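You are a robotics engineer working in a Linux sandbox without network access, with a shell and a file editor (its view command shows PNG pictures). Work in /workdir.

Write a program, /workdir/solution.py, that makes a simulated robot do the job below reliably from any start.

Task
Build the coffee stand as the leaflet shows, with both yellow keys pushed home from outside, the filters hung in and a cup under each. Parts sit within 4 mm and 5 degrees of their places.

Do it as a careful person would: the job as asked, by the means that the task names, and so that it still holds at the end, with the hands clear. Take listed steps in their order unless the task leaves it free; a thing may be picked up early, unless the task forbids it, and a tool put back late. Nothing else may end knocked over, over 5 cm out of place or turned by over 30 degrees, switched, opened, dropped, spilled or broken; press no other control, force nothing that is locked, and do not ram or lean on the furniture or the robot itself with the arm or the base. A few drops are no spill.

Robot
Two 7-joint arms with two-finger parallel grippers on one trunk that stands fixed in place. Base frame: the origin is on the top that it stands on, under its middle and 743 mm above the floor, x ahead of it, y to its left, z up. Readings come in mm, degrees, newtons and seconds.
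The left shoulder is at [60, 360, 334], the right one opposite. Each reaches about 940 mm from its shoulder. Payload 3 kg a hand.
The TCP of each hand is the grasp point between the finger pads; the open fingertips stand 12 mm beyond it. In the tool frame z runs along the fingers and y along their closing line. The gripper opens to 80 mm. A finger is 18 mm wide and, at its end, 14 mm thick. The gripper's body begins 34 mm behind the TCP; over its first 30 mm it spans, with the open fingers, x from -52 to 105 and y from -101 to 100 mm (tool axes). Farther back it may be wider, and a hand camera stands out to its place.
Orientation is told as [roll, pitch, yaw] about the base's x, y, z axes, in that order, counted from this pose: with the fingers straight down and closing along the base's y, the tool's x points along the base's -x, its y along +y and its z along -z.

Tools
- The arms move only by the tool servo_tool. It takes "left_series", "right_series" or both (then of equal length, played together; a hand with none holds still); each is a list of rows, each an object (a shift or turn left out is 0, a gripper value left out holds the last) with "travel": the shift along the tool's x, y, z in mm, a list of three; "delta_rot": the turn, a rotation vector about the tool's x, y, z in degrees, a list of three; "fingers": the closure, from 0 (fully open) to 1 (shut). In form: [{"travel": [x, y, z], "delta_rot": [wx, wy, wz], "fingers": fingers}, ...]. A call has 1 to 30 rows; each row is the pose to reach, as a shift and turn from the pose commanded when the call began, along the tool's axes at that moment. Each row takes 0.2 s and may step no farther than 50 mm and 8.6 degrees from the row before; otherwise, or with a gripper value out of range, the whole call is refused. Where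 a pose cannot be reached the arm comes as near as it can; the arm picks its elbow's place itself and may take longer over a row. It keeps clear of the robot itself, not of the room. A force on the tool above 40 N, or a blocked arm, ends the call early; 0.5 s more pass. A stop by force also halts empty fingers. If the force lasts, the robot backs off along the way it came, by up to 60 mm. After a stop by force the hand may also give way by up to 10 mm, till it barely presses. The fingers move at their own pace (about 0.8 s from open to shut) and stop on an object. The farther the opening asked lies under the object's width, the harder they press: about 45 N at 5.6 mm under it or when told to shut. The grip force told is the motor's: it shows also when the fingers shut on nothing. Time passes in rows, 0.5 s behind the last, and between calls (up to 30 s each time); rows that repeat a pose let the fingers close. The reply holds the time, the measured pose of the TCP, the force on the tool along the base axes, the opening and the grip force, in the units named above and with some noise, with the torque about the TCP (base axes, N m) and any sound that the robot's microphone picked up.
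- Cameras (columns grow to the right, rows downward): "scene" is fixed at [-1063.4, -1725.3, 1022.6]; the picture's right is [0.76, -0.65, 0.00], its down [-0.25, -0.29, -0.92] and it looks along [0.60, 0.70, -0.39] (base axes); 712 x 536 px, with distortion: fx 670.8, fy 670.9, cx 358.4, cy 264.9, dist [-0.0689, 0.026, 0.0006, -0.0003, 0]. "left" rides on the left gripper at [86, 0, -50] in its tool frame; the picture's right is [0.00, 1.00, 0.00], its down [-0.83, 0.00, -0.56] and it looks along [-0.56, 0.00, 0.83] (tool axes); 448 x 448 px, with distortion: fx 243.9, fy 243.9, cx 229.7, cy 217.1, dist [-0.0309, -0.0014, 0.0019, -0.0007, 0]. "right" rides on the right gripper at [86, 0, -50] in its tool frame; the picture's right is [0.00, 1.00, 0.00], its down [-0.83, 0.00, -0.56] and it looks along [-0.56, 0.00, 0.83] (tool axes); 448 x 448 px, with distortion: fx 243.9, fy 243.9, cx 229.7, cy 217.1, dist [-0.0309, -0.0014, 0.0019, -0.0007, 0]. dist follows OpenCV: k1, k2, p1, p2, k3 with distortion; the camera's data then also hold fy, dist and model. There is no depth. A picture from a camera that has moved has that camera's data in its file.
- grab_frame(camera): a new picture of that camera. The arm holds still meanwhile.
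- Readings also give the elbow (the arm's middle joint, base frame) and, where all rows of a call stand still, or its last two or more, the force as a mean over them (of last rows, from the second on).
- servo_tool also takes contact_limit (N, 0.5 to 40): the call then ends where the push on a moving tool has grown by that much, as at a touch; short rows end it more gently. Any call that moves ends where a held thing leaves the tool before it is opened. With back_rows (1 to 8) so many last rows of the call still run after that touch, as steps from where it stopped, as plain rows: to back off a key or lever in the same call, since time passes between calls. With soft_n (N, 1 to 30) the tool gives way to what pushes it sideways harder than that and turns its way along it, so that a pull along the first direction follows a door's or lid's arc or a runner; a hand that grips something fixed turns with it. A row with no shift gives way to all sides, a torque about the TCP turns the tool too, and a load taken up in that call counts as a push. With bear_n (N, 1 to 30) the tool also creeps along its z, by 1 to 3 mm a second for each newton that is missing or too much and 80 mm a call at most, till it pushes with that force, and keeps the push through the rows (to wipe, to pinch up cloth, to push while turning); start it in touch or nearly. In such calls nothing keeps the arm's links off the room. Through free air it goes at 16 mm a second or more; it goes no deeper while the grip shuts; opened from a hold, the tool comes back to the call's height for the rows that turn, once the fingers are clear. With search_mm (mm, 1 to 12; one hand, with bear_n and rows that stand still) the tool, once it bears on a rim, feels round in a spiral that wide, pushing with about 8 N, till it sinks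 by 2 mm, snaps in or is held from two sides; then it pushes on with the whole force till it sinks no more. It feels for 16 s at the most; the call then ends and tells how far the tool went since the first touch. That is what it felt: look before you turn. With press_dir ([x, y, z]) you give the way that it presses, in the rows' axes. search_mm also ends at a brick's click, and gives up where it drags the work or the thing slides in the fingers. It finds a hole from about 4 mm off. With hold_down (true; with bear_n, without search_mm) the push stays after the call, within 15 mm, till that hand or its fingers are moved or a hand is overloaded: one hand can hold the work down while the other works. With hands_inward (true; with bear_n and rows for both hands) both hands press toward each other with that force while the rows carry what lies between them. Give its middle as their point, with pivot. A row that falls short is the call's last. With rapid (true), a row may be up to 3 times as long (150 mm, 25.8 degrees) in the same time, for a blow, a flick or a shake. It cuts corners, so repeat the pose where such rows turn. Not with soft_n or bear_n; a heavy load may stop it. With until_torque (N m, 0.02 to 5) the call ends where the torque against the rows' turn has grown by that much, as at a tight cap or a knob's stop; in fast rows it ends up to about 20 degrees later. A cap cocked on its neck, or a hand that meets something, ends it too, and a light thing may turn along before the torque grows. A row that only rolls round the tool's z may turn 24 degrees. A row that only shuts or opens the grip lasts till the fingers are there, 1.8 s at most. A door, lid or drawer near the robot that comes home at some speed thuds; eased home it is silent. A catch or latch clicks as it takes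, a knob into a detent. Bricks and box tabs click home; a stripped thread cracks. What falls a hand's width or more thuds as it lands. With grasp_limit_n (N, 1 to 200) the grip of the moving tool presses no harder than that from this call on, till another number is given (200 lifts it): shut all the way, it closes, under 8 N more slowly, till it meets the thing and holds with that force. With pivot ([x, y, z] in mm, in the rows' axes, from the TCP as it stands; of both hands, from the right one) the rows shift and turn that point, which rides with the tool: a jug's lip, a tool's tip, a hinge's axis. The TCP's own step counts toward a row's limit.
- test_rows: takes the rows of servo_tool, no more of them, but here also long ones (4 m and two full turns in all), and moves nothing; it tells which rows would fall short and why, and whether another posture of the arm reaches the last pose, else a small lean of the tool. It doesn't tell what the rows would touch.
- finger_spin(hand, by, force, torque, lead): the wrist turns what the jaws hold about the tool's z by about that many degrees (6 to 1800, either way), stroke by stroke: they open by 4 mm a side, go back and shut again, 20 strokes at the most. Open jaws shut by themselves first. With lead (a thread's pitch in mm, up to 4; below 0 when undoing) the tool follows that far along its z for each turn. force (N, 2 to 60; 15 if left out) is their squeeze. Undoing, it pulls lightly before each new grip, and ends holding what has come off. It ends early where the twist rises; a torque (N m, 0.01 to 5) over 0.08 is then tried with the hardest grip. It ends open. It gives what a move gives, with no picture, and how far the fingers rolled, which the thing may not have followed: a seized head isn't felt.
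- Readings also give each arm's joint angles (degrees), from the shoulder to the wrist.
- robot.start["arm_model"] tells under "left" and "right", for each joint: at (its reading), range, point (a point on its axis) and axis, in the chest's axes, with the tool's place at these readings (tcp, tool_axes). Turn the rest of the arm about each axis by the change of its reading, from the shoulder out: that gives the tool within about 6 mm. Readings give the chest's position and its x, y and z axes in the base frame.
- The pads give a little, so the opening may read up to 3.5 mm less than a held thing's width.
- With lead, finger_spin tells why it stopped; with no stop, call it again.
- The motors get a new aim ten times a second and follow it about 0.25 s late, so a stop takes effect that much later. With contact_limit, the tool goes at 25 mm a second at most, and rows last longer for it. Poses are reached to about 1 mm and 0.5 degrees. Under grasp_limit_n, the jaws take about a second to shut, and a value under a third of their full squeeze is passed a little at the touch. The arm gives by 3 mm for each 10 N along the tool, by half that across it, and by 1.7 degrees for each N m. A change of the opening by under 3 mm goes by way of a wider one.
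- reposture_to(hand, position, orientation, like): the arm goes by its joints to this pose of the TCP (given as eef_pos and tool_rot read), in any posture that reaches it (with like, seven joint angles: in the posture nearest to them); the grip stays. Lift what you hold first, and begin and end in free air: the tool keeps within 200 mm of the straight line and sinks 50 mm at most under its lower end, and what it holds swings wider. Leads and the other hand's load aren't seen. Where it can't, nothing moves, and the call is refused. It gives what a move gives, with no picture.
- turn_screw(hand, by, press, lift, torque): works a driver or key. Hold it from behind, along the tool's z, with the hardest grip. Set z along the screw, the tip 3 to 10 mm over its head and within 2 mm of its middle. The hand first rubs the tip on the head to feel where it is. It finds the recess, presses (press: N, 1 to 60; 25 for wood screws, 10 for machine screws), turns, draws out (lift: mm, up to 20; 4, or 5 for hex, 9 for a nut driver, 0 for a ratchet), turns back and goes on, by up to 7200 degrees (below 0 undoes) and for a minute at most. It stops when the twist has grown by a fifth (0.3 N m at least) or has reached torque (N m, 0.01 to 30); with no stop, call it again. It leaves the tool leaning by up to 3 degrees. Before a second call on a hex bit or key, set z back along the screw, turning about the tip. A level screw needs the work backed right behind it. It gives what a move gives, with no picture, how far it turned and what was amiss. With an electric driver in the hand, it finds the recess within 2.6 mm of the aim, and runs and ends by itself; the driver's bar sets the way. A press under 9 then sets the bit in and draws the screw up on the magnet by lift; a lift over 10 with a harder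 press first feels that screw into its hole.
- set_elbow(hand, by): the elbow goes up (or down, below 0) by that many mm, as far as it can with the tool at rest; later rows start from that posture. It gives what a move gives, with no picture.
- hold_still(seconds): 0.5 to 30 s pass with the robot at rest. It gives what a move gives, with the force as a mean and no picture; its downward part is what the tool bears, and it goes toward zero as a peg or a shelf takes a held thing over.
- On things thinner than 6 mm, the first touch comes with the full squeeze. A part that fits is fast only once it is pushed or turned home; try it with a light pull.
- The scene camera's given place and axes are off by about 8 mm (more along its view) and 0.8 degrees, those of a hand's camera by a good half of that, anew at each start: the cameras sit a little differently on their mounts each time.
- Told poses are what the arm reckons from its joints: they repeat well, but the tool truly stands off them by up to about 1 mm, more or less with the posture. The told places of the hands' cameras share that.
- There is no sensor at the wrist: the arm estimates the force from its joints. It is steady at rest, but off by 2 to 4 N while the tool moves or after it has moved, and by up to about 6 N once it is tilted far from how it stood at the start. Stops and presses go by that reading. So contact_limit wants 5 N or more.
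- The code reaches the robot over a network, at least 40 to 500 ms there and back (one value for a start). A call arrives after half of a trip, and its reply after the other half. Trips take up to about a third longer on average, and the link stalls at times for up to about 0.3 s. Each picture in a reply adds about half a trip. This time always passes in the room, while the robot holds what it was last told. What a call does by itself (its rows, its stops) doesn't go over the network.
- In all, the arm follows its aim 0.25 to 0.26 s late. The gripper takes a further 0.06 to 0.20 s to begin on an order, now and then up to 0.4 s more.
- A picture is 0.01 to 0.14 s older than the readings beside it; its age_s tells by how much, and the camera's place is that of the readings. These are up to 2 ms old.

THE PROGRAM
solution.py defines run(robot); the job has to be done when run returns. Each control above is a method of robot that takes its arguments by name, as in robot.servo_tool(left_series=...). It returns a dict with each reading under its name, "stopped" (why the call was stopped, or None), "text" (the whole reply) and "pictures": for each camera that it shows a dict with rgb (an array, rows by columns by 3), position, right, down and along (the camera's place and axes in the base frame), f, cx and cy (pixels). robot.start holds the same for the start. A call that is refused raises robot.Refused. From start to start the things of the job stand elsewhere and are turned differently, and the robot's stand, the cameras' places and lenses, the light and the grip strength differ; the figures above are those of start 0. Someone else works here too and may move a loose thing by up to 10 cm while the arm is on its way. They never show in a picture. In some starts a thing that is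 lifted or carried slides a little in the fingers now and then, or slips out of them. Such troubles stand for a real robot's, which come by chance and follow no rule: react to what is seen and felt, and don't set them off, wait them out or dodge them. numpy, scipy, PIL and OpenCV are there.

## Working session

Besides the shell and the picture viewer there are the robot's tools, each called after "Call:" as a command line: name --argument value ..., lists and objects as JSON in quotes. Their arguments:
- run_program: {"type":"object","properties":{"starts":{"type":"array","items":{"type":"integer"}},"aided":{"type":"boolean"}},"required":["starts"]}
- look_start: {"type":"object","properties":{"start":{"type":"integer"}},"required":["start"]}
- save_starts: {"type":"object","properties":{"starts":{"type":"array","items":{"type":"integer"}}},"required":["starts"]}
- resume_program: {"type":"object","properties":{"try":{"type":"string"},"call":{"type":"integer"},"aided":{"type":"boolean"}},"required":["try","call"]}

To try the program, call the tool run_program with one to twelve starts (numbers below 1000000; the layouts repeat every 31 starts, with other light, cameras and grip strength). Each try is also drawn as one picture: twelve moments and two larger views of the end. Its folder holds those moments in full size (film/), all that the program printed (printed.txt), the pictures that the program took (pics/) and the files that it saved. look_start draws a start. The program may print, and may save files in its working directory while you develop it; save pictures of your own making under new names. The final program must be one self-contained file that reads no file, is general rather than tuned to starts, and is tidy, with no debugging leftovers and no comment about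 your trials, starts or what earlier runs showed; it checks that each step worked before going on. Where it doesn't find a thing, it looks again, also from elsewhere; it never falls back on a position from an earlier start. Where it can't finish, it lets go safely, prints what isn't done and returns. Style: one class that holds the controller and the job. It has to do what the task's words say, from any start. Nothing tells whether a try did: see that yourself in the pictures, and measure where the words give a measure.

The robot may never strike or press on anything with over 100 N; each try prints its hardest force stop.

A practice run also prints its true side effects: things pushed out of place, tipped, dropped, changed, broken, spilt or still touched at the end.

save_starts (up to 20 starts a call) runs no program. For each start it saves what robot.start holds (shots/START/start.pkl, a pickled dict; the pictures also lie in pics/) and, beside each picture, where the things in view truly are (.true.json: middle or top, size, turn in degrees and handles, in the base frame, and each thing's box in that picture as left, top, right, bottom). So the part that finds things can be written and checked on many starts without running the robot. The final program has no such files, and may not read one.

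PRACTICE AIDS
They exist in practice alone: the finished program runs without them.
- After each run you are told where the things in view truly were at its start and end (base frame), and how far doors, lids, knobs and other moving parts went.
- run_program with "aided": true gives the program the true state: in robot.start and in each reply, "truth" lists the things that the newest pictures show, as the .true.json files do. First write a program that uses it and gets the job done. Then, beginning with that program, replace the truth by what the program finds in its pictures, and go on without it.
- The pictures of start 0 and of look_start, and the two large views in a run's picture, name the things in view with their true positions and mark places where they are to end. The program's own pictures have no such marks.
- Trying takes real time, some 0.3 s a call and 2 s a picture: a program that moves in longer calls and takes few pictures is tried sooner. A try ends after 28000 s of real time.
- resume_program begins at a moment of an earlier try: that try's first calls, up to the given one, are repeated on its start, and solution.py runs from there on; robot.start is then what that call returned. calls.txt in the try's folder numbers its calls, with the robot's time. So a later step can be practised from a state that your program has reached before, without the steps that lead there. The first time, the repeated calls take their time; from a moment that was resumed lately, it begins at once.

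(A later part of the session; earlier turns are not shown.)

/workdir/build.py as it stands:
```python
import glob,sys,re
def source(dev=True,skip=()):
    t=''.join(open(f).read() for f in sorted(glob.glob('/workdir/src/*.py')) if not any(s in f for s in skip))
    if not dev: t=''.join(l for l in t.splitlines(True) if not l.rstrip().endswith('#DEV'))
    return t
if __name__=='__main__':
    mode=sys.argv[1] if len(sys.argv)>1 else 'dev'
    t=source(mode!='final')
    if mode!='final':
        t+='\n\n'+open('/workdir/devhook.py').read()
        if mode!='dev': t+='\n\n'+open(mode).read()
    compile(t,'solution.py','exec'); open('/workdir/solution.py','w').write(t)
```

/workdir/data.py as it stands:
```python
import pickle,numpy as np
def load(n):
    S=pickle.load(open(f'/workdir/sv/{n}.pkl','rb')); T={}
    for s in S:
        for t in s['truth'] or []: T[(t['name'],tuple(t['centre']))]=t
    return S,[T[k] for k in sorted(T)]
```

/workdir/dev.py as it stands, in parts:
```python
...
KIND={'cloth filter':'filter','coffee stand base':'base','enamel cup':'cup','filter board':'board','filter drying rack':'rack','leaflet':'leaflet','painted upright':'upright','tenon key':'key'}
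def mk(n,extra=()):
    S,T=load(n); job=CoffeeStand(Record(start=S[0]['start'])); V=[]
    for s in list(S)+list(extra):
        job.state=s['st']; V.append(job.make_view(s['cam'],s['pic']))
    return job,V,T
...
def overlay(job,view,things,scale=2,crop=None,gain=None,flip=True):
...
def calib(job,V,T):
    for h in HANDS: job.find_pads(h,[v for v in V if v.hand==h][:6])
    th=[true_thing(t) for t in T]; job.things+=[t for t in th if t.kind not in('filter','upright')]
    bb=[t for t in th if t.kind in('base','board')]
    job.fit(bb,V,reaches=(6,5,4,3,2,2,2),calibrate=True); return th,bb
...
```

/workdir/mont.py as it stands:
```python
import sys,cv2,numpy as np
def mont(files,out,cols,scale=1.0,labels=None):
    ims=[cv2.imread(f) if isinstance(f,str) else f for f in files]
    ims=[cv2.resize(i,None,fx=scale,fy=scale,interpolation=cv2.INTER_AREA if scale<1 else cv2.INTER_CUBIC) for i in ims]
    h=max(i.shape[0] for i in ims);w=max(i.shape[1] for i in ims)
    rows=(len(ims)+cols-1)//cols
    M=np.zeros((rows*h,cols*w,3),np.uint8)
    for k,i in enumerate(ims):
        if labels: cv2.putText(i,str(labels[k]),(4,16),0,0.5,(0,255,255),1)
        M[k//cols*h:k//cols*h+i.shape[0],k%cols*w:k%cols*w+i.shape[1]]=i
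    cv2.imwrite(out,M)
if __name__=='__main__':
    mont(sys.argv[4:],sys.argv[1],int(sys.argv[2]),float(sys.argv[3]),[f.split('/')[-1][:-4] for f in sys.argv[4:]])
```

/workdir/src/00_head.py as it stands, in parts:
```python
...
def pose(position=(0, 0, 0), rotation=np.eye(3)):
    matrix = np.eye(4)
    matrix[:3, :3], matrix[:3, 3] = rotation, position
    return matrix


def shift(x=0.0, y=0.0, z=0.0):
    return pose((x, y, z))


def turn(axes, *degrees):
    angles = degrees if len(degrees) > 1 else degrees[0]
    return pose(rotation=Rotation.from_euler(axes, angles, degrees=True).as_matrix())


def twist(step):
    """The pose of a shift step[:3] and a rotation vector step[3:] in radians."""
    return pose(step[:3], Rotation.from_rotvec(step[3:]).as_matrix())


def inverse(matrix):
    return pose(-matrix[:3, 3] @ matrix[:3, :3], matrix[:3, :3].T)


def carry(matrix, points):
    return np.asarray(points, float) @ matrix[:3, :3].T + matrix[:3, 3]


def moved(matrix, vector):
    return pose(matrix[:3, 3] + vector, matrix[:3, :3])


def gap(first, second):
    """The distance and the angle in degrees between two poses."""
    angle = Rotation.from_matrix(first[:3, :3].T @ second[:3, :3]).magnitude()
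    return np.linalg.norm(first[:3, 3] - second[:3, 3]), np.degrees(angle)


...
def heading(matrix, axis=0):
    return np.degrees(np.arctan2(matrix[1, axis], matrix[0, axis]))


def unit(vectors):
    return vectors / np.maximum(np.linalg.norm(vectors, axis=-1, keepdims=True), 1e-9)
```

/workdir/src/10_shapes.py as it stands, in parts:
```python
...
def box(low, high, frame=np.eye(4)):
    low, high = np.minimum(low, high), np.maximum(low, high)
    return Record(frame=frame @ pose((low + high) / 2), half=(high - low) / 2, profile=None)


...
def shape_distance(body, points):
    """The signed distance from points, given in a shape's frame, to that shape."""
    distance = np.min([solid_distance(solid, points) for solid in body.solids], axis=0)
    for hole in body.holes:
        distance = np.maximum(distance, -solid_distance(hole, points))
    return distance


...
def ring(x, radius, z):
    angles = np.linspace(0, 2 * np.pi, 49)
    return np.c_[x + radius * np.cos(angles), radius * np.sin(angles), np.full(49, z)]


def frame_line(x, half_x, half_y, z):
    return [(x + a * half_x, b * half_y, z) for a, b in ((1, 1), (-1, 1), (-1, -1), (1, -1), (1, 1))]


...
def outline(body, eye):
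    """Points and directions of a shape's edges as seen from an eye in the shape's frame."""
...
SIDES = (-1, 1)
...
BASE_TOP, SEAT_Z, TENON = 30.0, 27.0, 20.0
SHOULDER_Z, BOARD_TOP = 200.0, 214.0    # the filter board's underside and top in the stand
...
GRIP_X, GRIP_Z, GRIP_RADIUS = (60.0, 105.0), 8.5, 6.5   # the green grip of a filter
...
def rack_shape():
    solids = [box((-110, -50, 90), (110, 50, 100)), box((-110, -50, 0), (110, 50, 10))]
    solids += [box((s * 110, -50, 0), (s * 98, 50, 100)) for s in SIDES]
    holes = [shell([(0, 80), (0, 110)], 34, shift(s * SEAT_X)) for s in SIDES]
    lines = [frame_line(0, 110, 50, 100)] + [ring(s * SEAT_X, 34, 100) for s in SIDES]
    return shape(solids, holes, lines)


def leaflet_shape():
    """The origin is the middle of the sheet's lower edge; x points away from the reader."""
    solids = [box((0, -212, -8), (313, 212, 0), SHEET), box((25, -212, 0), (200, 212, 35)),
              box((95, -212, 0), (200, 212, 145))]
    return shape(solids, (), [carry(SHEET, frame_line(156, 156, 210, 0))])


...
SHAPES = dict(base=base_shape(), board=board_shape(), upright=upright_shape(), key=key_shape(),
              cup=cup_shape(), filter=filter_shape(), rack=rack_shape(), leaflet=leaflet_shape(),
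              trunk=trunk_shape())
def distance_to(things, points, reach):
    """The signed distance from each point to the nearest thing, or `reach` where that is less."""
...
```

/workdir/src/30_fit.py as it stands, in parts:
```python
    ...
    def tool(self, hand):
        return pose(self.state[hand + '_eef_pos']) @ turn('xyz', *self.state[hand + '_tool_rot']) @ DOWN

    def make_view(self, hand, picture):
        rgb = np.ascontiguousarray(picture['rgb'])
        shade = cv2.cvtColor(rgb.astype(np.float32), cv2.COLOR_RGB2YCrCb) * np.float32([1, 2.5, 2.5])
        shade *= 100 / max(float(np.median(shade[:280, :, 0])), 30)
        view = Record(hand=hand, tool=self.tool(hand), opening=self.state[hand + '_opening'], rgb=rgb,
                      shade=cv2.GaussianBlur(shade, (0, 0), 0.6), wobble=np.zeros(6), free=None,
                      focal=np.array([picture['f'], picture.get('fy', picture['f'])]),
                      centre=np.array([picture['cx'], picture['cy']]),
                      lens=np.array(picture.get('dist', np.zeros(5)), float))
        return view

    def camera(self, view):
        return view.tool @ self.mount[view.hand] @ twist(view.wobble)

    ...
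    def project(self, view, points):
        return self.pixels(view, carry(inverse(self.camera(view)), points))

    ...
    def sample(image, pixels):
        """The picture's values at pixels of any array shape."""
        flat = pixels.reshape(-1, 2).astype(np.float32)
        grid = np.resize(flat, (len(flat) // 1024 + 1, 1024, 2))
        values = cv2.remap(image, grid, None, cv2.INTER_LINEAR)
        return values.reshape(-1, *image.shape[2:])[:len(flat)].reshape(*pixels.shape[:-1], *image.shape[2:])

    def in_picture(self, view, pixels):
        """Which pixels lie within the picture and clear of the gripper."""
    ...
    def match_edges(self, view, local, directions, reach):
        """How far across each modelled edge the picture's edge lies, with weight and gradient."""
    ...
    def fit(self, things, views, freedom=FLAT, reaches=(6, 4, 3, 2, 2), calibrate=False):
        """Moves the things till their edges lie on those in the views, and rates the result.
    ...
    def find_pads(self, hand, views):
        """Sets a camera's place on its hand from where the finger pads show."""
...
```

View /workdir/v/a.png

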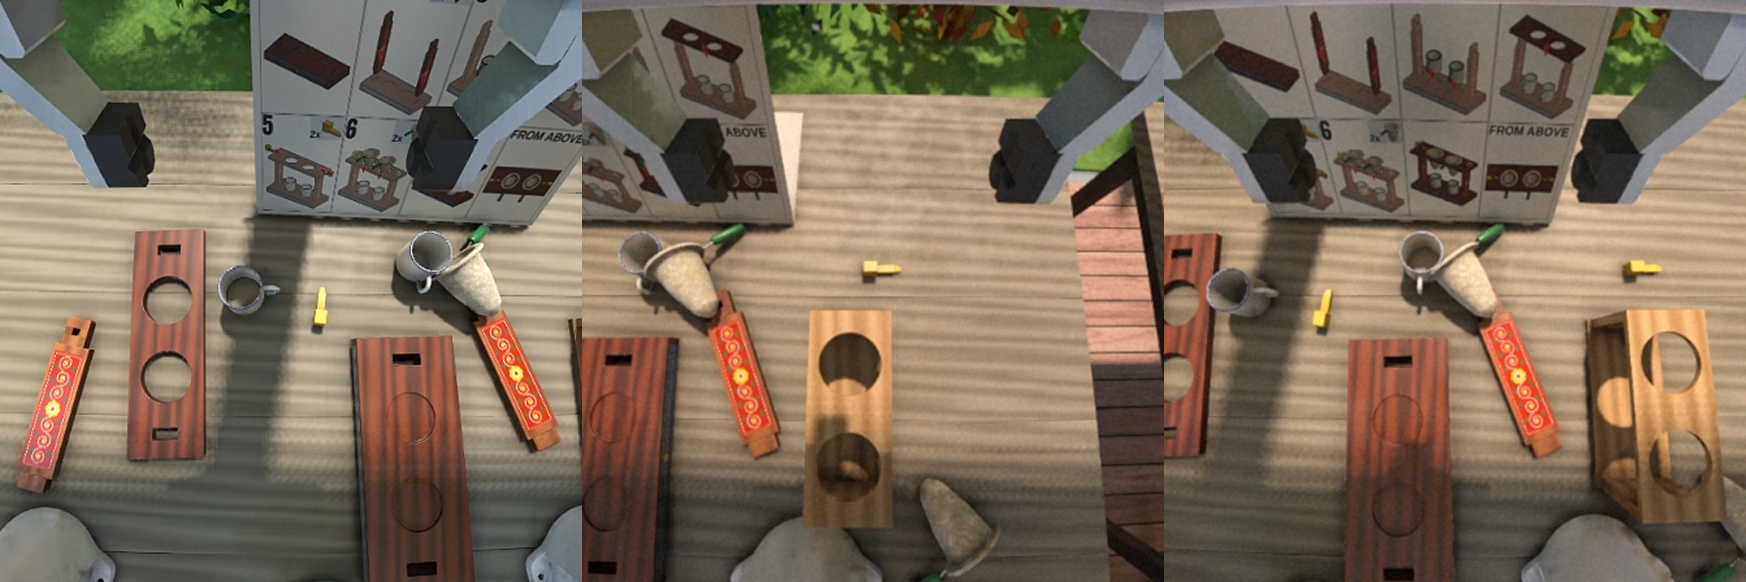

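```bash
cd /workdir && python3 - <<'E'
import re
s=open('src/10_shapes.py').read()
s=s.replace("""    solids = [box((-110, -50, 90), (110, 50, 100)), box((-110, -50, 0), (110, 50, 10))]
    solids += [box((s * 110, -50, 0), (s * 98, 50, 100)) for s in SIDES]""","""    solids = [box((-110, -45, 88), (110, 45, 100)), box((-110, -50, 0), (110, 50, 12))]
    solids += [box((s * 110, -45, 0), (s * 98, 45, 100)) for s in SIDES]""").replace("frame_line(0, 110, 50, 100)","frame_line(0, 110, 45, 100)")
open('src/10_shapes.py','w').write(s)
s=open('src/30_fit.py').read()
s=s.replace("""        view = Record(hand=hand, tool=self.tool(hand), opening=self.state[hand + '_opening'], rgb=rgb,
                      shade=cv2.GaussianBlur(shade, (0, 0), 0.6), wobble=np.zeros(6), free=None,
                      focal=np.array([picture['f'], picture.get('fy', picture['f'])]),
                      centre=np.array([picture['cx'], picture['cy']]),
                      lens=np.array(picture.get('dist', np.zeros(5)), float))
        return view
""","""        return Record(hand=hand, tool=self.tool(hand), opening=self.state[hand + '_opening'], rgb=rgb,
                      shade=cv2.GaussianBlur(shade, (0, 0), 0.6), wobble=np.zeros(6), free=None, colours=None,
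                      focal=np.array([picture['f'], picture.get('fy', picture['f'])]),
                      centre=np.array([picture['cx'], picture['cy']]),
                      lens=np.array(picture.get('dist', np.zeros(5)), float))
""")
open('src/30_fit.py','w').write(s)
s=open('src/00_head.py').read()
s=s.replace('''    return vectors / np.maximum(np.linalg.norm(vectors, axis=-1, keepdims=True), 1e-9)
''','''    return vectors / np.maximum(np.linalg.norm(vectors, axis=-1, keepdims=True), 1e-9)


def ramp(values, low, high):
    return np.clip((values - low) / (high - low), 0, 1)


def lattice(*axes):
    """Every combination of the values on the axes, one to a row."""
    return np.stack(np.meshgrid(*axes, indexing='ij'), -1).reshape(-1, len(axes)).astype(float)
''')
open('src/00_head.py','w').write(s)
E
cat > src/40_find.py <<'E'

    # ------------------------------------------------------------------ finding the things

    @staticmethod
    def tint(view):
        """Each pixel's redness, blueness and brightness, as logarithms."""
        logs = np.log(cv2.GaussianBlur(view.rgb.astype(np.float32), (0, 0), 1) + 4)
        return np.dstack([logs[..., 0] - logs[..., 1], logs[..., 2] - logs[..., 1], logs[..., 1]])

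    def learn_table(self, hand, views):
        """Notes how the table looks to a camera, which tells the camera's colour cast."""
        top = lattice(np.arange(130, 560, 10), np.arange(-650, 400, 10), [0])
        spots = [self.project(view, top) for view in views]
        self.table_tint[hand] = np.median(np.vstack(
            [self.sample(self.tint(v), s[self.in_picture(v, s)]) for v, s in zip(views, spots)]), axis=0)

    def colour(self, view, name):
        """How much each pixel has the named colour, from 0 to 1."""
        if view.colours is None:
            red, blue, light = np.moveaxis(self.tint(view) - self.table_tint[view.hand], 2, 0)
            glare = ramp(view.rgb[..., :2].min(2).astype(np.float32), 215, 245)
            yellow = ramp(-blue + 0.25 * glare, 0.35, 0.5) * ramp(red + 0.15 * glare, -0.1, -0.02)
            wood = ramp(red + 0.6 * blue, 0.06, 0.16)
            view.colours = dict(
                wood=wood, yellow=yellow * ramp(light, -0.6, -0.3) * (1 - wood),
                tan=ramp(red - blue, 0.14, 0.26) * (1 - wood) * (1 - yellow),
                white=ramp(blue - red, 0.06, 0.14) * ramp(light, -0.8, -0.4) * ramp(red, -0.3, -0.2),
                green=ramp(-red, 0.18, 0.3) * ramp(-blue, -0.15, -0.05),
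                plain=ramp(-np.hypot(red, blue), -0.18, -0.12))
        return view.colours[name]

    def colour_at(self, name, points, views):
        """That colour's share at points of the room, over the views, and how well they are seen."""
        total, weight = np.zeros(len(points)), np.zeros(len(points))
        for view in views:
            spots = self.project(view, points)
            seen = np.flatnonzero(self.in_picture(view, spots))
            steep = unit(self.camera(view)[:3, 3] - points[seen])[:, 2] ** 4 + 0.02
            total[seen] += steep * self.sample(self.colour(view, name), spots[seen])
            weight[seen] += steep
        return total / np.maximum(weight, 1e-6), weight

    def flat_guesses(self, kind, views, area, level=0.0):
        """Poses in an area at which a level thing's outline best matches its colour from above."""
        looks, body, cell = LOOKS[kind], SHAPES[kind], 3.0
        middle = (body.low + body.high) / 2 * [1, 1, 0]
        radius = int(np.linalg.norm(body.high[:2] - middle[:2]) / cell) + 7
        xs, ys = (np.arange(low - radius * cell, high + radius * cell, cell) for low, high in area)
        share, _ = self.colour_at(looks.colour, lattice(xs, ys, [level + looks.top]), views)
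        chart = share.reshape(len(xs), len(ys)).astype(np.float32)
        steps = np.arange(-radius, radius + 1) * cell
        depth = shape_distance(body, lattice(steps, steps, [looks.top - 1 - looks.rest]) + middle)
        inside, outside = (depth < 0) & (depth > -looks.band), (depth > 3) & (depth < 3 + looks.band)
        pattern = (inside / inside.sum() - outside / outside.sum()).reshape(len(steps), -1).astype(np.float32)
        scores = np.array([cv2.matchTemplate(chart, cv2.warpAffine(
            pattern, cv2.getRotationMatrix2D((radius, radius), float(yaw), 1), pattern.shape), cv2.TM_CCORR)
            for yaw in looks.yaws])
        best, guesses = scores.max(0), []
        for _ in range(8):
            i, j = np.unravel_index(np.argmax(best), best.shape)
            if best[i, j] < 0.12:
                break
            guesses.append(shift(xs[i + radius], ys[j + radius], level + looks.rest)
                           @ turn('z', looks.yaws[np.argmax(scores[:, i, j])]) @ pose(-middle))
            best[max(i - 10, 0):i + 11, max(j - 10, 0):j + 11] = 0
        return guesses

    def spots(self, name, views, area):
        """Places over an area at which several views show a small patch of the named colour."""
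        patches, rays = [], []
        for view in views:
            _, labels, stats, centres = cv2.connectedComponentsWithStats(
                (self.colour(view, name) > 0.5).astype(np.uint8))
            small = (stats[:, 4] >= 8) & (stats[:, 4] < 4000) & self.in_picture(view, centres)
            patches.append(cv2.GaussianBlur(small[labels].astype(np.float32), (0, 0), 1.5))
            if small.any():
                rays += [(self.camera(view)[:3, 3], ray) for ray in self.rays(view, centres[small]) if ray[2] < -0.3]
        if not rays:
            return []
        heights = np.arange(2, 250, 2.0)
        points = np.vstack([eye + np.outer((heights - eye[2]) / ray[2], ray) for eye, ray in rays])
        support, doubt = np.zeros(len(points)), np.zeros(len(points))
        for view, patch in zip(views, patches):
            pixels = self.project(view, points)
            seen, value = self.in_picture(view, pixels), self.sample(patch, pixels)
            support, doubt = support + seen * value, doubt + seen * (1 - value)
        within = np.all([(points[:, i] > low) & (points[:, i] < high) for i, (low, high) in enumerate(area)], axis=0)
        score = np.where(within & (support > 1.25), support - 0.25 * doubt, -np.inf)
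        places = []
        while len(places) < 8 and score.max() > -0.5:
            places.append(points[np.argmax(score)])
            score[np.linalg.norm(points - places[-1], axis=1) < 35] = -np.inf
        return places

    def colour_rating(self, name, poses, inside, outside, views):
        """How well each pose puts some points on a colour and others off it."""
        poses = np.array(poses)
        points = np.r_[inside, outside] @ poses[:, :3, :3].transpose(0, 2, 1) + poses[:, None, :3, 3]
        share = self.colour_at(name, points.reshape(-1, 3), views)[0].reshape(len(poses), -1)
        return share[:, :len(inside)].mean(1) - share[:, len(inside):].mean(1)

    def edge_rating(self, kind, poses, views):
        """How well each pose puts a shape's edges near edges in the views."""
        ratings = np.zeros(len(poses))
        for view, (i, placed) in itertools.product(views, enumerate(poses)):
            seen_at = inverse(self.camera(view)) @ placed
            points, directions = (part[::8] for part in outline(SHAPES[kind], inverse(seen_at)[:3, 3]))
            local = carry(seen_at, points)
            seen = self.in_picture(view, self.pixels(view, local))
            if seen.any():
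                error, strength, _ = self.match_edges(view, local[seen], directions[seen] @ seen_at[:3, :3].T, 3)
                ratings[i] += (strength * np.exp(-(error / 2) ** 2) - 0.25).sum()
        return ratings

    def key_guesses(self, place, views):
        """Poses of a key near a yellow spot, standing or lying on what is there."""
        level = min((0, 14, BASE_TOP, 100, BOARD_TOP), key=lambda top: abs(place[2] - 11 - top))
        probes = lattice(np.arange(-27, 42, 4), np.arange(-14, 15, 4), np.arange(2, 29, 4))
        depth = shape_distance(SHAPES['key'], probes)
        guesses = []
        for rest in KEY_RESTS:
            poses = [shift(place[0] + x, place[1] + y, level) @ spin @ rest
                     for spin in (turn('z', yaw) for yaw in range(0, 360, 15))
                     for x, y in lattice(*[(-8, -4, 0, 4, 8)] * 2)]
            ratings = self.colour_rating('yellow', poses, probes[depth < -1][::2],
                                         probes[(depth > 4) & (depth < 7)][::5], views)
            if ratings.max() > 0.2:
                guesses.append(poses[np.argmax(ratings)])
        return guesses

    def filter_guesses(self, place, views):
        """Poses of a filter whose grip is at a green spot."""
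        inside = lattice(np.arange(-20, 21, 5), [0], [0])
        outside = np.r_[lattice([-27, 27], [0], [0]).repeat(3, axis=0), lattice([-18, 0, 18], [-9, 9], [-9, 9])]
        poses = [pose(place) @ turn('yz', rise, yaw) for rise in range(-80, 81, 16) for yaw in range(0, 180, 12)]
        chance = np.random.default_rng(0)
        for spread in (6, 4, 2, 1, 0):
            ratings = self.colour_rating('green', poses, inside, outside, views)
            grip = poses[np.argmax(ratings)]
            poses = [grip] + [grip @ twist(step) for step in chance.normal(0, spread, (150, 6)) * [1.5, .6, .6, 0, .04, .04]]
        if ratings.max() < 0.3:
            return []
        poses = [grip @ turn('xz', roll, end) @ shift(-np.mean(GRIP_X), 0, -GRIP_Z)
                 for end in (0, 180) for roll in range(0, 360, 10)]
        poses = [p for p in poses if carry(p, np.r_[ring(0, 41, 3), [(0, 0, -85)]])[:, 2].min() > -18]
        ratings, guesses = self.edge_rating('filter', poses, views), []
        for i in np.argsort(-ratings):
            if len(guesses) < 3 and all(gap(poses[i], other)[1] > 15 for other in guesses):
                guesses.append(poses[i])
        return guesses

    def best_views(self, point, views, count=5):
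        """The views that show a point from nearest and steepest."""
        seeing = [v for v in views if self.in_picture(v, self.project(v, point[None]))[0]]
        offsets = [self.camera(v)[:3, 3] - point for v in seeing]
        return [seeing[i] for i in np.argsort([o @ o / max(o[2], 1) for o in offsets])[:count]]

    def guesses(self, kind, views, area):
        """Yields, for each place where such a thing may be, the views of it and its likely poses."""
        if kind in ('key', 'filter'):
            for place in self.spots(LOOKS[kind].colour, views, area):
                near = self.best_views(place, views)
                yield near, (self.key_guesses if kind == 'key' else self.filter_guesses)(place, near)
            return
        for guess in self.flat_guesses(kind, views, area):
            near, poses = self.best_views(self.middle(Record(kind=kind, pose=guess)), views), [guess]
            if kind == 'upright':
                poses.append(guess @ shift(228) @ turn('z', 180))
            elif kind == 'leaflet':
                poses.append(guess @ shift(200) @ turn('z', 180))
            elif kind == 'cup':
                poses = [moved(guess @ turn('z', yaw), guess[:3, 0] * 11.5) for yaw in range(0, 360, 10)]
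                poses = [poses[i] for i in np.argsort(-self.edge_rating(kind, poses, near))[:2]]
            yield near, poses

    @staticmethod
    def middle(thing):
        body = SHAPES[thing.kind]
        return carry(thing.pose, (body.low + body.high) / 2)

    def overlaps(self, thing):
        """Whether a thing would stand inside a known one, or is a known one seen again."""
        edges = carry(thing.pose, SHAPES[thing.kind].points[::6])
        twins = [t for t in self.things if t.kind == thing.kind and t is not thing]
        return ((distance_to([t for t in self.things if t is not thing], edges, 5) < 0.5).mean() > 0.25
                or any(np.linalg.norm(self.middle(t) - self.middle(thing)) < 18 for t in twins))

    def detect(self, kind, views, wanted, area=TABLE):
        """Up to so many things of a kind that the views show and that aren't known yet, best first."""
        found = []
        for near, poses in self.guesses(kind, views, area):
            tries = [t for t in (Record(kind=kind, pose=p) for p in poses) if not self.overlaps(t)]
            for thing in tries:
                self.fit([thing], near, LOOKS[kind].freedom, (7, 5, 4, 3, 2, 2))
            tries = [t for t in tries if t.seen > 30 and not self.overlaps(t)]
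            if self.chatty: print('   ', kind, [(self.middle(t).round(), round(heading(t.pose)), round(t.match, 2), t.seen) for t in tries])  #DEV
            found += sorted([t for t in tries if t.match > LOOKS[kind].least], key=lambda t: -t.match)[:1]
        chosen = []
        for thing in sorted(found, key=lambda t: -t.match):
            if all(np.linalg.norm(self.middle(t) - self.middle(thing)) > 18 for t in chosen):
                chosen.append(thing)
        return chosen[:wanted]

    def missing(self, kind):
        return LOOKS[kind].count - sum(thing.kind == kind for thing in self.things)

    def take_stock(self, views):
        """Calibrates the cameras on the first views, and finds the things in them."""
        for hand in HANDS:
            own = [view for view in views if view.hand == hand]
            self.find_pads(hand, own)
            self.learn_table(hand, own)
        for kind in LOOKS:
            self.things += self.detect(kind, views, self.missing(kind))
            if kind == 'rack':
                self.fit(self.things[1:], views, reaches=(6, 4, 3, 2, 2, 2), calibrate=True)
E
cat > src/20_class.py <<'E'
HANDS = ('left', 'right')
DOWN = turn('y', 180)                               # the tool at roll, pitch and yaw zero
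MOUNT = pose((86, 0, -50), Rotation.from_matrix(
    [[0, -0.8268, -0.5625], [1, 0, 0], [0, -0.5625, 0.8268]]).as_matrix())   # a hand's camera
FLAT = np.array([1, 1, 0, 0, 0, 1], bool)           # how a thing on a level top is free to move
FREE = np.ones(6, bool)
TABLE = ((-50, 850), (-830, 560))                   # the spans of x and y in which things are sought


def looks(count, colour, least, top=0, rest=0, band=15, yaws=(0,), freedom=FLAT):
    """How a kind of thing is found: by its colour at height `top`, lying with its origin at `rest`."""
    return Record(count=count, colour=colour, least=least, top=top, rest=rest, band=band, yaws=yaws,
                  freedom=freedom)


LOOKS = dict(base=looks(1, 'wood', 0.4, 30, yaws=range(0, 180, 3)),
             board=looks(1, 'wood', 0.4, 14, yaws=range(0, 180, 3)),
             rack=looks(1, 'tan', 0.3, 100, yaws=range(0, 180, 4)),
             leaflet=looks(1, 'white', 0.2, 3, band=25, yaws=range(0, 180, 3)),
             cup=looks(2, 'white', 0.35, 57, band=10),
             upright=looks(2, 'wood', 0.4, 14, rest=7, yaws=range(0, 180, 4)),
             filter=looks(2, 'green', 0.3, freedom=FREE),
             key=looks(2, 'yellow', 0.5))
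KEY_RESTS = [np.eye(4)] + [shift(0, 9 * s, 8) @ turn('x', 90 * s) for s in SIDES]


class CoffeeStand:
    """The controller for both arms, and the job."""
    chatty = False  #DEV

    def __init__(self, robot):
        self.robot = robot
        self.state = robot.start
        self.things = [Record(kind='trunk', pose=np.eye(4))]
        self.mount = {hand: MOUNT for hand in HANDS}
        self.table_tint = {}

E
python3 - <<'E'
s=open('/workdir/src/10_shapes.py').read()
s=s.replace("box((25, -212, 0), (200, 212, 35))","box((0, -212, 0), (200, 212, 6)),\n              box((25, -212, 0), (200, 212, 35))").replace("(200, 212, 35)),\n              box((95","(200, 212, 35)), box((95")
open('/workdir/src/10_shapes.py','w').write(s)
E
cat >> dev.py <<'E'
def true_c(t):
    return np.array(t['centre'])
def my_c(job,t):
    c={'filter':(32,0,-35),'leaflet':(96,0,133)}.get(t.kind)
    return job.middle(t) if c is None else carry(t.pose,c)
def compare(job,T):
    out=[]
    for t in T:
        k=KIND[t['name']]; c=[x for x in job.things if x.kind==k]
        if not c: out.append(k+':MISSING'); continue
        b=min(c,key=lambda x:np.linalg.norm(my_c(job,x)-t['centre'])); e=np.linalg.norm(my_c(job,b)-t['centre'])
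        dy=heading(b.pose)-t['yaw']+{'key':180,'rack':90,'leaflet':-90}.get(k,0); m=180 if k in('base','board','rack') else 360
        dy=(dy+m/2)%m-m/2
        if k=='upright': dy=0 if abs(heading(b.pose))<70 else 180
        if k=='filter': dy=np.degrees(np.arccos(b.pose[2,2]))-t['tilt']
        out.append('%s%s %.1f/%.0f/%.2f'%('!!' if e>4 or abs(dy)>4 else '',k[:2],e,dy,b.match))
    return ' '.join(out)
E
cat > t5.py <<'E'
from dev import *
ns=[int(a) for a in sys.argv[1:]] or range(31)
for n in ns:
    job,V,T=mk(n); job.chatty=len(ns)==1; t0=time.time(); job.take_stock(V)
    print(n,'%.0fs'%(time.time()-t0),compare(job,T),flush=True)
    pickle.dump((job.things,job.mount,job.table_tint),open(f'sv/w{n}.pkl','wb'))
if len(ns)==1: mont([overlay(job,V[i],job.things,1.4) for i in (0,1,3,5,6,7)],'v/a.png',3)
E
python3 t5.py 1
```

```text
    base [(array([ 221., -206.,   15.]), 95, np.float64(0.91), np.float64(497.0))]
    base [(array([ 224., -242.,   15.]), 94, np.float64(0.57), np.float64(510.0))]
    base [(array([345.,  39.,  15.]), 0, np.float64(0.25), np.float64(576.0))]
    base [(array([ 218., -169.,   15.]), 95, np.float64(0.61), np.float64(477.0))]
    base [(array([205., 548.,  15.]), 0, np.float64(0.45), np.float64(129.0))]
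    base [(array([ 216., -141.,   15.]), 94, np.float64(0.51), np.float64(479.0))]
    base [(array([ 226., -275.,   15.]), 94, np.float64(0.48), np.float64(515.0))]
    base [(array([422., 539.,  15.]), 178, np.float64(0.31), np.float64(176.0))]
    board [(array([345.,  44.,   7.]), 1, np.float64(0.97), np.float64(749.0))]
    board [(array([242.,  41.,   7.]), 1, np.float64(0.48), np.float64(740.0))]
    board [(array([449.,  47.,   7.]), 1, np.float64(0.54), np.float64(682.0))]
    board [(array([311.,  43.,   7.]), 1, np.float64(0.46), np.float64(751.0))]
    board []
    board []
    board [(array([379.,  45.,   7.]), 1, np.float64(0.52), np.float64(745.0))]
    board [(array([481.,  47.,   7.]), 1, np.float64(0.44), np.float64(646.0))]
    rack [(array([ 188., -561.,   50.]), 178, np.float64(0.94), np.float64(350.0))]
    rack [(array([ 777., -451.,   50.]), 1, np.float64(0.4), np.float64(163.0))]
    rack [(array([-53., 198.,  50.]), 105, np.float64(0.45), np.float64(44.0))]
    rack [(array([ 100., -557.,   50.]), 177, np.float64(0.44), np.float64(206.0))]
    rack [(array([502., 559.,  50.]), 157, np.float64(0.33), np.float64(114.0))]
    rack [(array([ 278., -565.,   50.]), -2, np.float64(0.35), np.float64(421.0))]
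    rack [(array([ 713., -669.,   50.]), 89, np.float64(0.52), np.float64(200.0))]
    rack [(array([ 812., -796.,   50.]), 138, np.float64(0.27), np.float64(69.0))]
    leaflet []
    leaflet []
    leaflet []
    leaflet []
    leaflet [(array([ 644., -200.,  131.]), 0, np.float64(0.84), np.float64(188.0)), (array([ 644., -197.,  131.]), 179, np.float64(0.19), np.float64(39.0))]
    leaflet []
    leaflet []
    leaflet []
    cup [(array([ 397., -267.,   29.]), 171, np.float64(0.61), np.float64(401.0)), (array([ 397., -267.,   29.]), 171, np.float64(0.62), np.float64(397.0))]
    cup [(array([405., -76.,  29.]), -69, np.float64(0.65), np.float64(365.0)), (array([406., -76.,  29.]), -61, np.float64(0.66), np.float64(367.0))]
    cup [(array([ 556., -159.,   29.]), -87, np.float64(0.31), np.float64(361.0)), (array([ 557., -138.,   29.]), 79, np.float64(0.33), np.float64(339.0))]
    cup []
    cup []
    cup []
    cup [(array([ 552., -378.,   29.]), 17, np.float64(0.23), np.float64(363.0)), (array([ 550., -376.,   29.]), 33, np.float64(0.25), np.float64(367.0))]
    cup []
    upright [(array([344., 199.,   7.]), -2, np.float64(0.92), np.float64(670.0)), (array([344., 199.,   7.]), 178, np.float64(0.71), np.float64(673.0))]
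    upright [(array([ 384., -429.,    7.]), 10, np.float64(0.89), np.float64(584.0)), (array([ 384., -429.,    7.]), -169, np.float64(0.65), np.float64(573.0))]
    upright [(array([311., 200.,   7.]), 178, np.float64(0.6), np.float64(667.0)), (array([310., 200.,   7.]), -2, np.float64(0.62), np.float64(671.0))]
    upright [(array([374., 198.,   7.]), -2, np.float64(0.66), np.float64(670.0)), (array([375., 198.,   7.]), 179, np.float64(0.64), np.float64(686.0))]
    upright [(array([ 420., -423.,    7.]), 11, np.float64(0.57), np.float64(604.0)), (array([ 420., -423.,    7.]), -169, np.float64(0.56), np.float64(607.0))]
    upright [(array([ 350., -436.,    7.]), 10, np.float64(0.64), np.float64(564.0)), (array([ 348., -436.,    7.]), -170, np.float64(0.63), np.float64(544.0))]
    upright [(array([275., 201.,   7.]), 178, np.float64(0.52), np.float64(652.0)), (array([278., 200.,   7.]), -2, np.float64(0.56), np.float64(660.0))]
    upright [(array([410., 197.,   7.]), -2, np.float64(0.53), np.float64(666.0)), (array([411., 197.,   7.]), 179, np.float64(0.57), np.float64(687.0))]
    filter [(array([ 287., -759.,   38.]), -6, np.float64(0.39), np.float64(342.0)), (array([ 293., -706.,   56.]), -4, np.float64(0.35), np.float64(243.0)), (array([ 290., -734.,   57.]), 0, np.float64(0.35), np.float64(283.0))]
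    filter [(array([ 687., -902.,   64.]), 147, np.float64(0.23), np.float64(45.0)), (array([ 673., -906.,   71.]), 146, np.float64(0.23), np.float64(50.0)), (array([ 689., -831.,  123.]), 144, np.float64(0.21), np.float64(47.0))]
    filter []
    filter []
    filter [(array([648., 521.,  59.]), -102, np.float64(0.39), np.float64(65.0)), (array([729., 512.,  84.]), -100, np.float64(0.36), np.float64(54.0)), (array([674., 536.,  37.]), -102, np.float64(0.31), np.float64(74.0))]
    filter []
    filter [(array([ 325., -615.,  100.]), -61, np.float64(0.2), np.float64(444.0)), (array([ 295., -647.,  106.]), -59, np.float64(0.19), np.float64(499.0)), (array([ 299., -676.,  120.]), -58, np.float64(0.23), np.float64(436.0))]
    filter []
    key [(array([ 494., -106.,   11.]), 8, np.float64(0.87), np.float64(146.0)), (array([ 495., -103.,    8.]), 24, np.float64(0.54), np.float64(127.0)), (array([ 496., -110.,    8.]), -13, np.float64(0.5), np.float64(130.0))]
    key [(array([ 364., -208.,   11.]), -179, np.float64(0.97), np.float64(161.0)), (array([ 366., -213.,    8.]), -171, np.float64(0.55), np.float64(140.0)), (array([ 365., -204.,    8.]), 169, np.float64(0.59), np.float64(124.0))]
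    key []
    key []
    key []
    key [(array([ 466., -126.,   41.]), -97, np.float64(0.29), np.float64(168.0)), (array([ 470., -125.,   38.]), -84, np.float64(0.35), np.float64(106.0)), (array([ 483., -122.,   38.]), -31, np.float64(0.27), np.float64(148.0))]
    key [(array([ 362., -217.,   41.]), -160, np.float64(0.26), np.float64(168.0)), (array([ 369., -226.,   38.]), -131, np.float64(0.23), np.float64(149.0)), (array([ 362., -214.,   38.]), -178, np.float64(0.37), np.float64(118.0))]
    key [(array([ 366., -417.,   41.]), 124, np.float64(0.39), np.float64(161.0)), (array([ 366., -417.,   38.]), 119, np.float64(0.39), np.float64(142.0)), (array([ 382., -416.,   38.]), 67, np.float64(0.46), np.float64(128.0))]
1 7s !!fi 251.4/45/0.39 !!fi 82.1/45/0.39 ba 0.7/-0/0.92 cu 2.1/1/0.62 !!cu 2.3/7/0.66 bo 0.8/0/0.96 ra 0.5/-0/0.95 le 1.3/0/0.84 up 0.4/0/0.92 up 0.4/0/0.89 ke 0.3/1/0.97 ke 0.8/-0/0.87
```

```bash
cd /workdir && cat > t6.py <<'E'
from dev import *
ex=pickle.load(open('runs/004_start1/shots.pkl','rb')); ex2=pickle.load(open('runs/005_start1/shots.pkl','rb'))
job,V,T=mk(1,ex+ex2); L=V[10:10+len(ex)]; R=V[10+len(ex):]
th,bb=calib(job,V[:10]+L[9:11],T)
t=T[1]; best=[]
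for pitch in (0,8,16):
  for s in (1,-1):
    roll=s*np.degrees(np.arccos(np.cos(np.radians(72))/np.cos(np.radians(pitch))))
    f=Record(kind='filter',pose=pose(t['centre'])@turn('ZYX',t['yaw'],pitch,roll)@shift(-32,0,35)); job.fit([f],R[10:14],FREE,(12,10,8,6,4,3,2,2)); best.append(f); print(pitch,s,f.match,my_c(job,f),np.degrees(np.arccos(f.pose[2,2])))
f=max(best,key=lambda f:f.match); print(f.pose); pickle.dump(f,open('v/f.pkl','wb'))
c=[t for t in th if t.kind=='cup'][0]; job.fit([c],V)
def ov(v,t,r): return overlay(job,v,[t],scale=330/r,crop=(job.middle(t),r))
mont([ov(v,f,110) for v in R[10:14]]+[ov(v,c,r) for v,r in ((R[7],130),(R[8],70))],'v/a.png',3)
E
python3 t6.py
```

```text
0 1 0.34850827554114777 [ 291.61 -677.37   19.66] 76.7513040641998
0 -1 0.11914289466978058 [ 291.94 -681.11   19.41] 74.29589967058344
8 1 0.6292643501931561 [ 290.68 -679.42   15.54] 72.87229178370882
8 -1 0.1317383164395528 [ 291.53 -681.36   16.89] 72.77811520687585
16 1 0.6631099794365474 [ 290.57 -678.85   14.65] 73.07092355958356
16 -1 0.14030125120290862 [ 289.81 -682.     17.9 ] 74.33891082393038
[[   0.94    0.35    0.    260.78]
 [  -0.1     0.27   -0.96 -709.17]
 [  -0.34    0.89    0.29   35.7 ]
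 [   0.      0.      0.      1.  ]]
```

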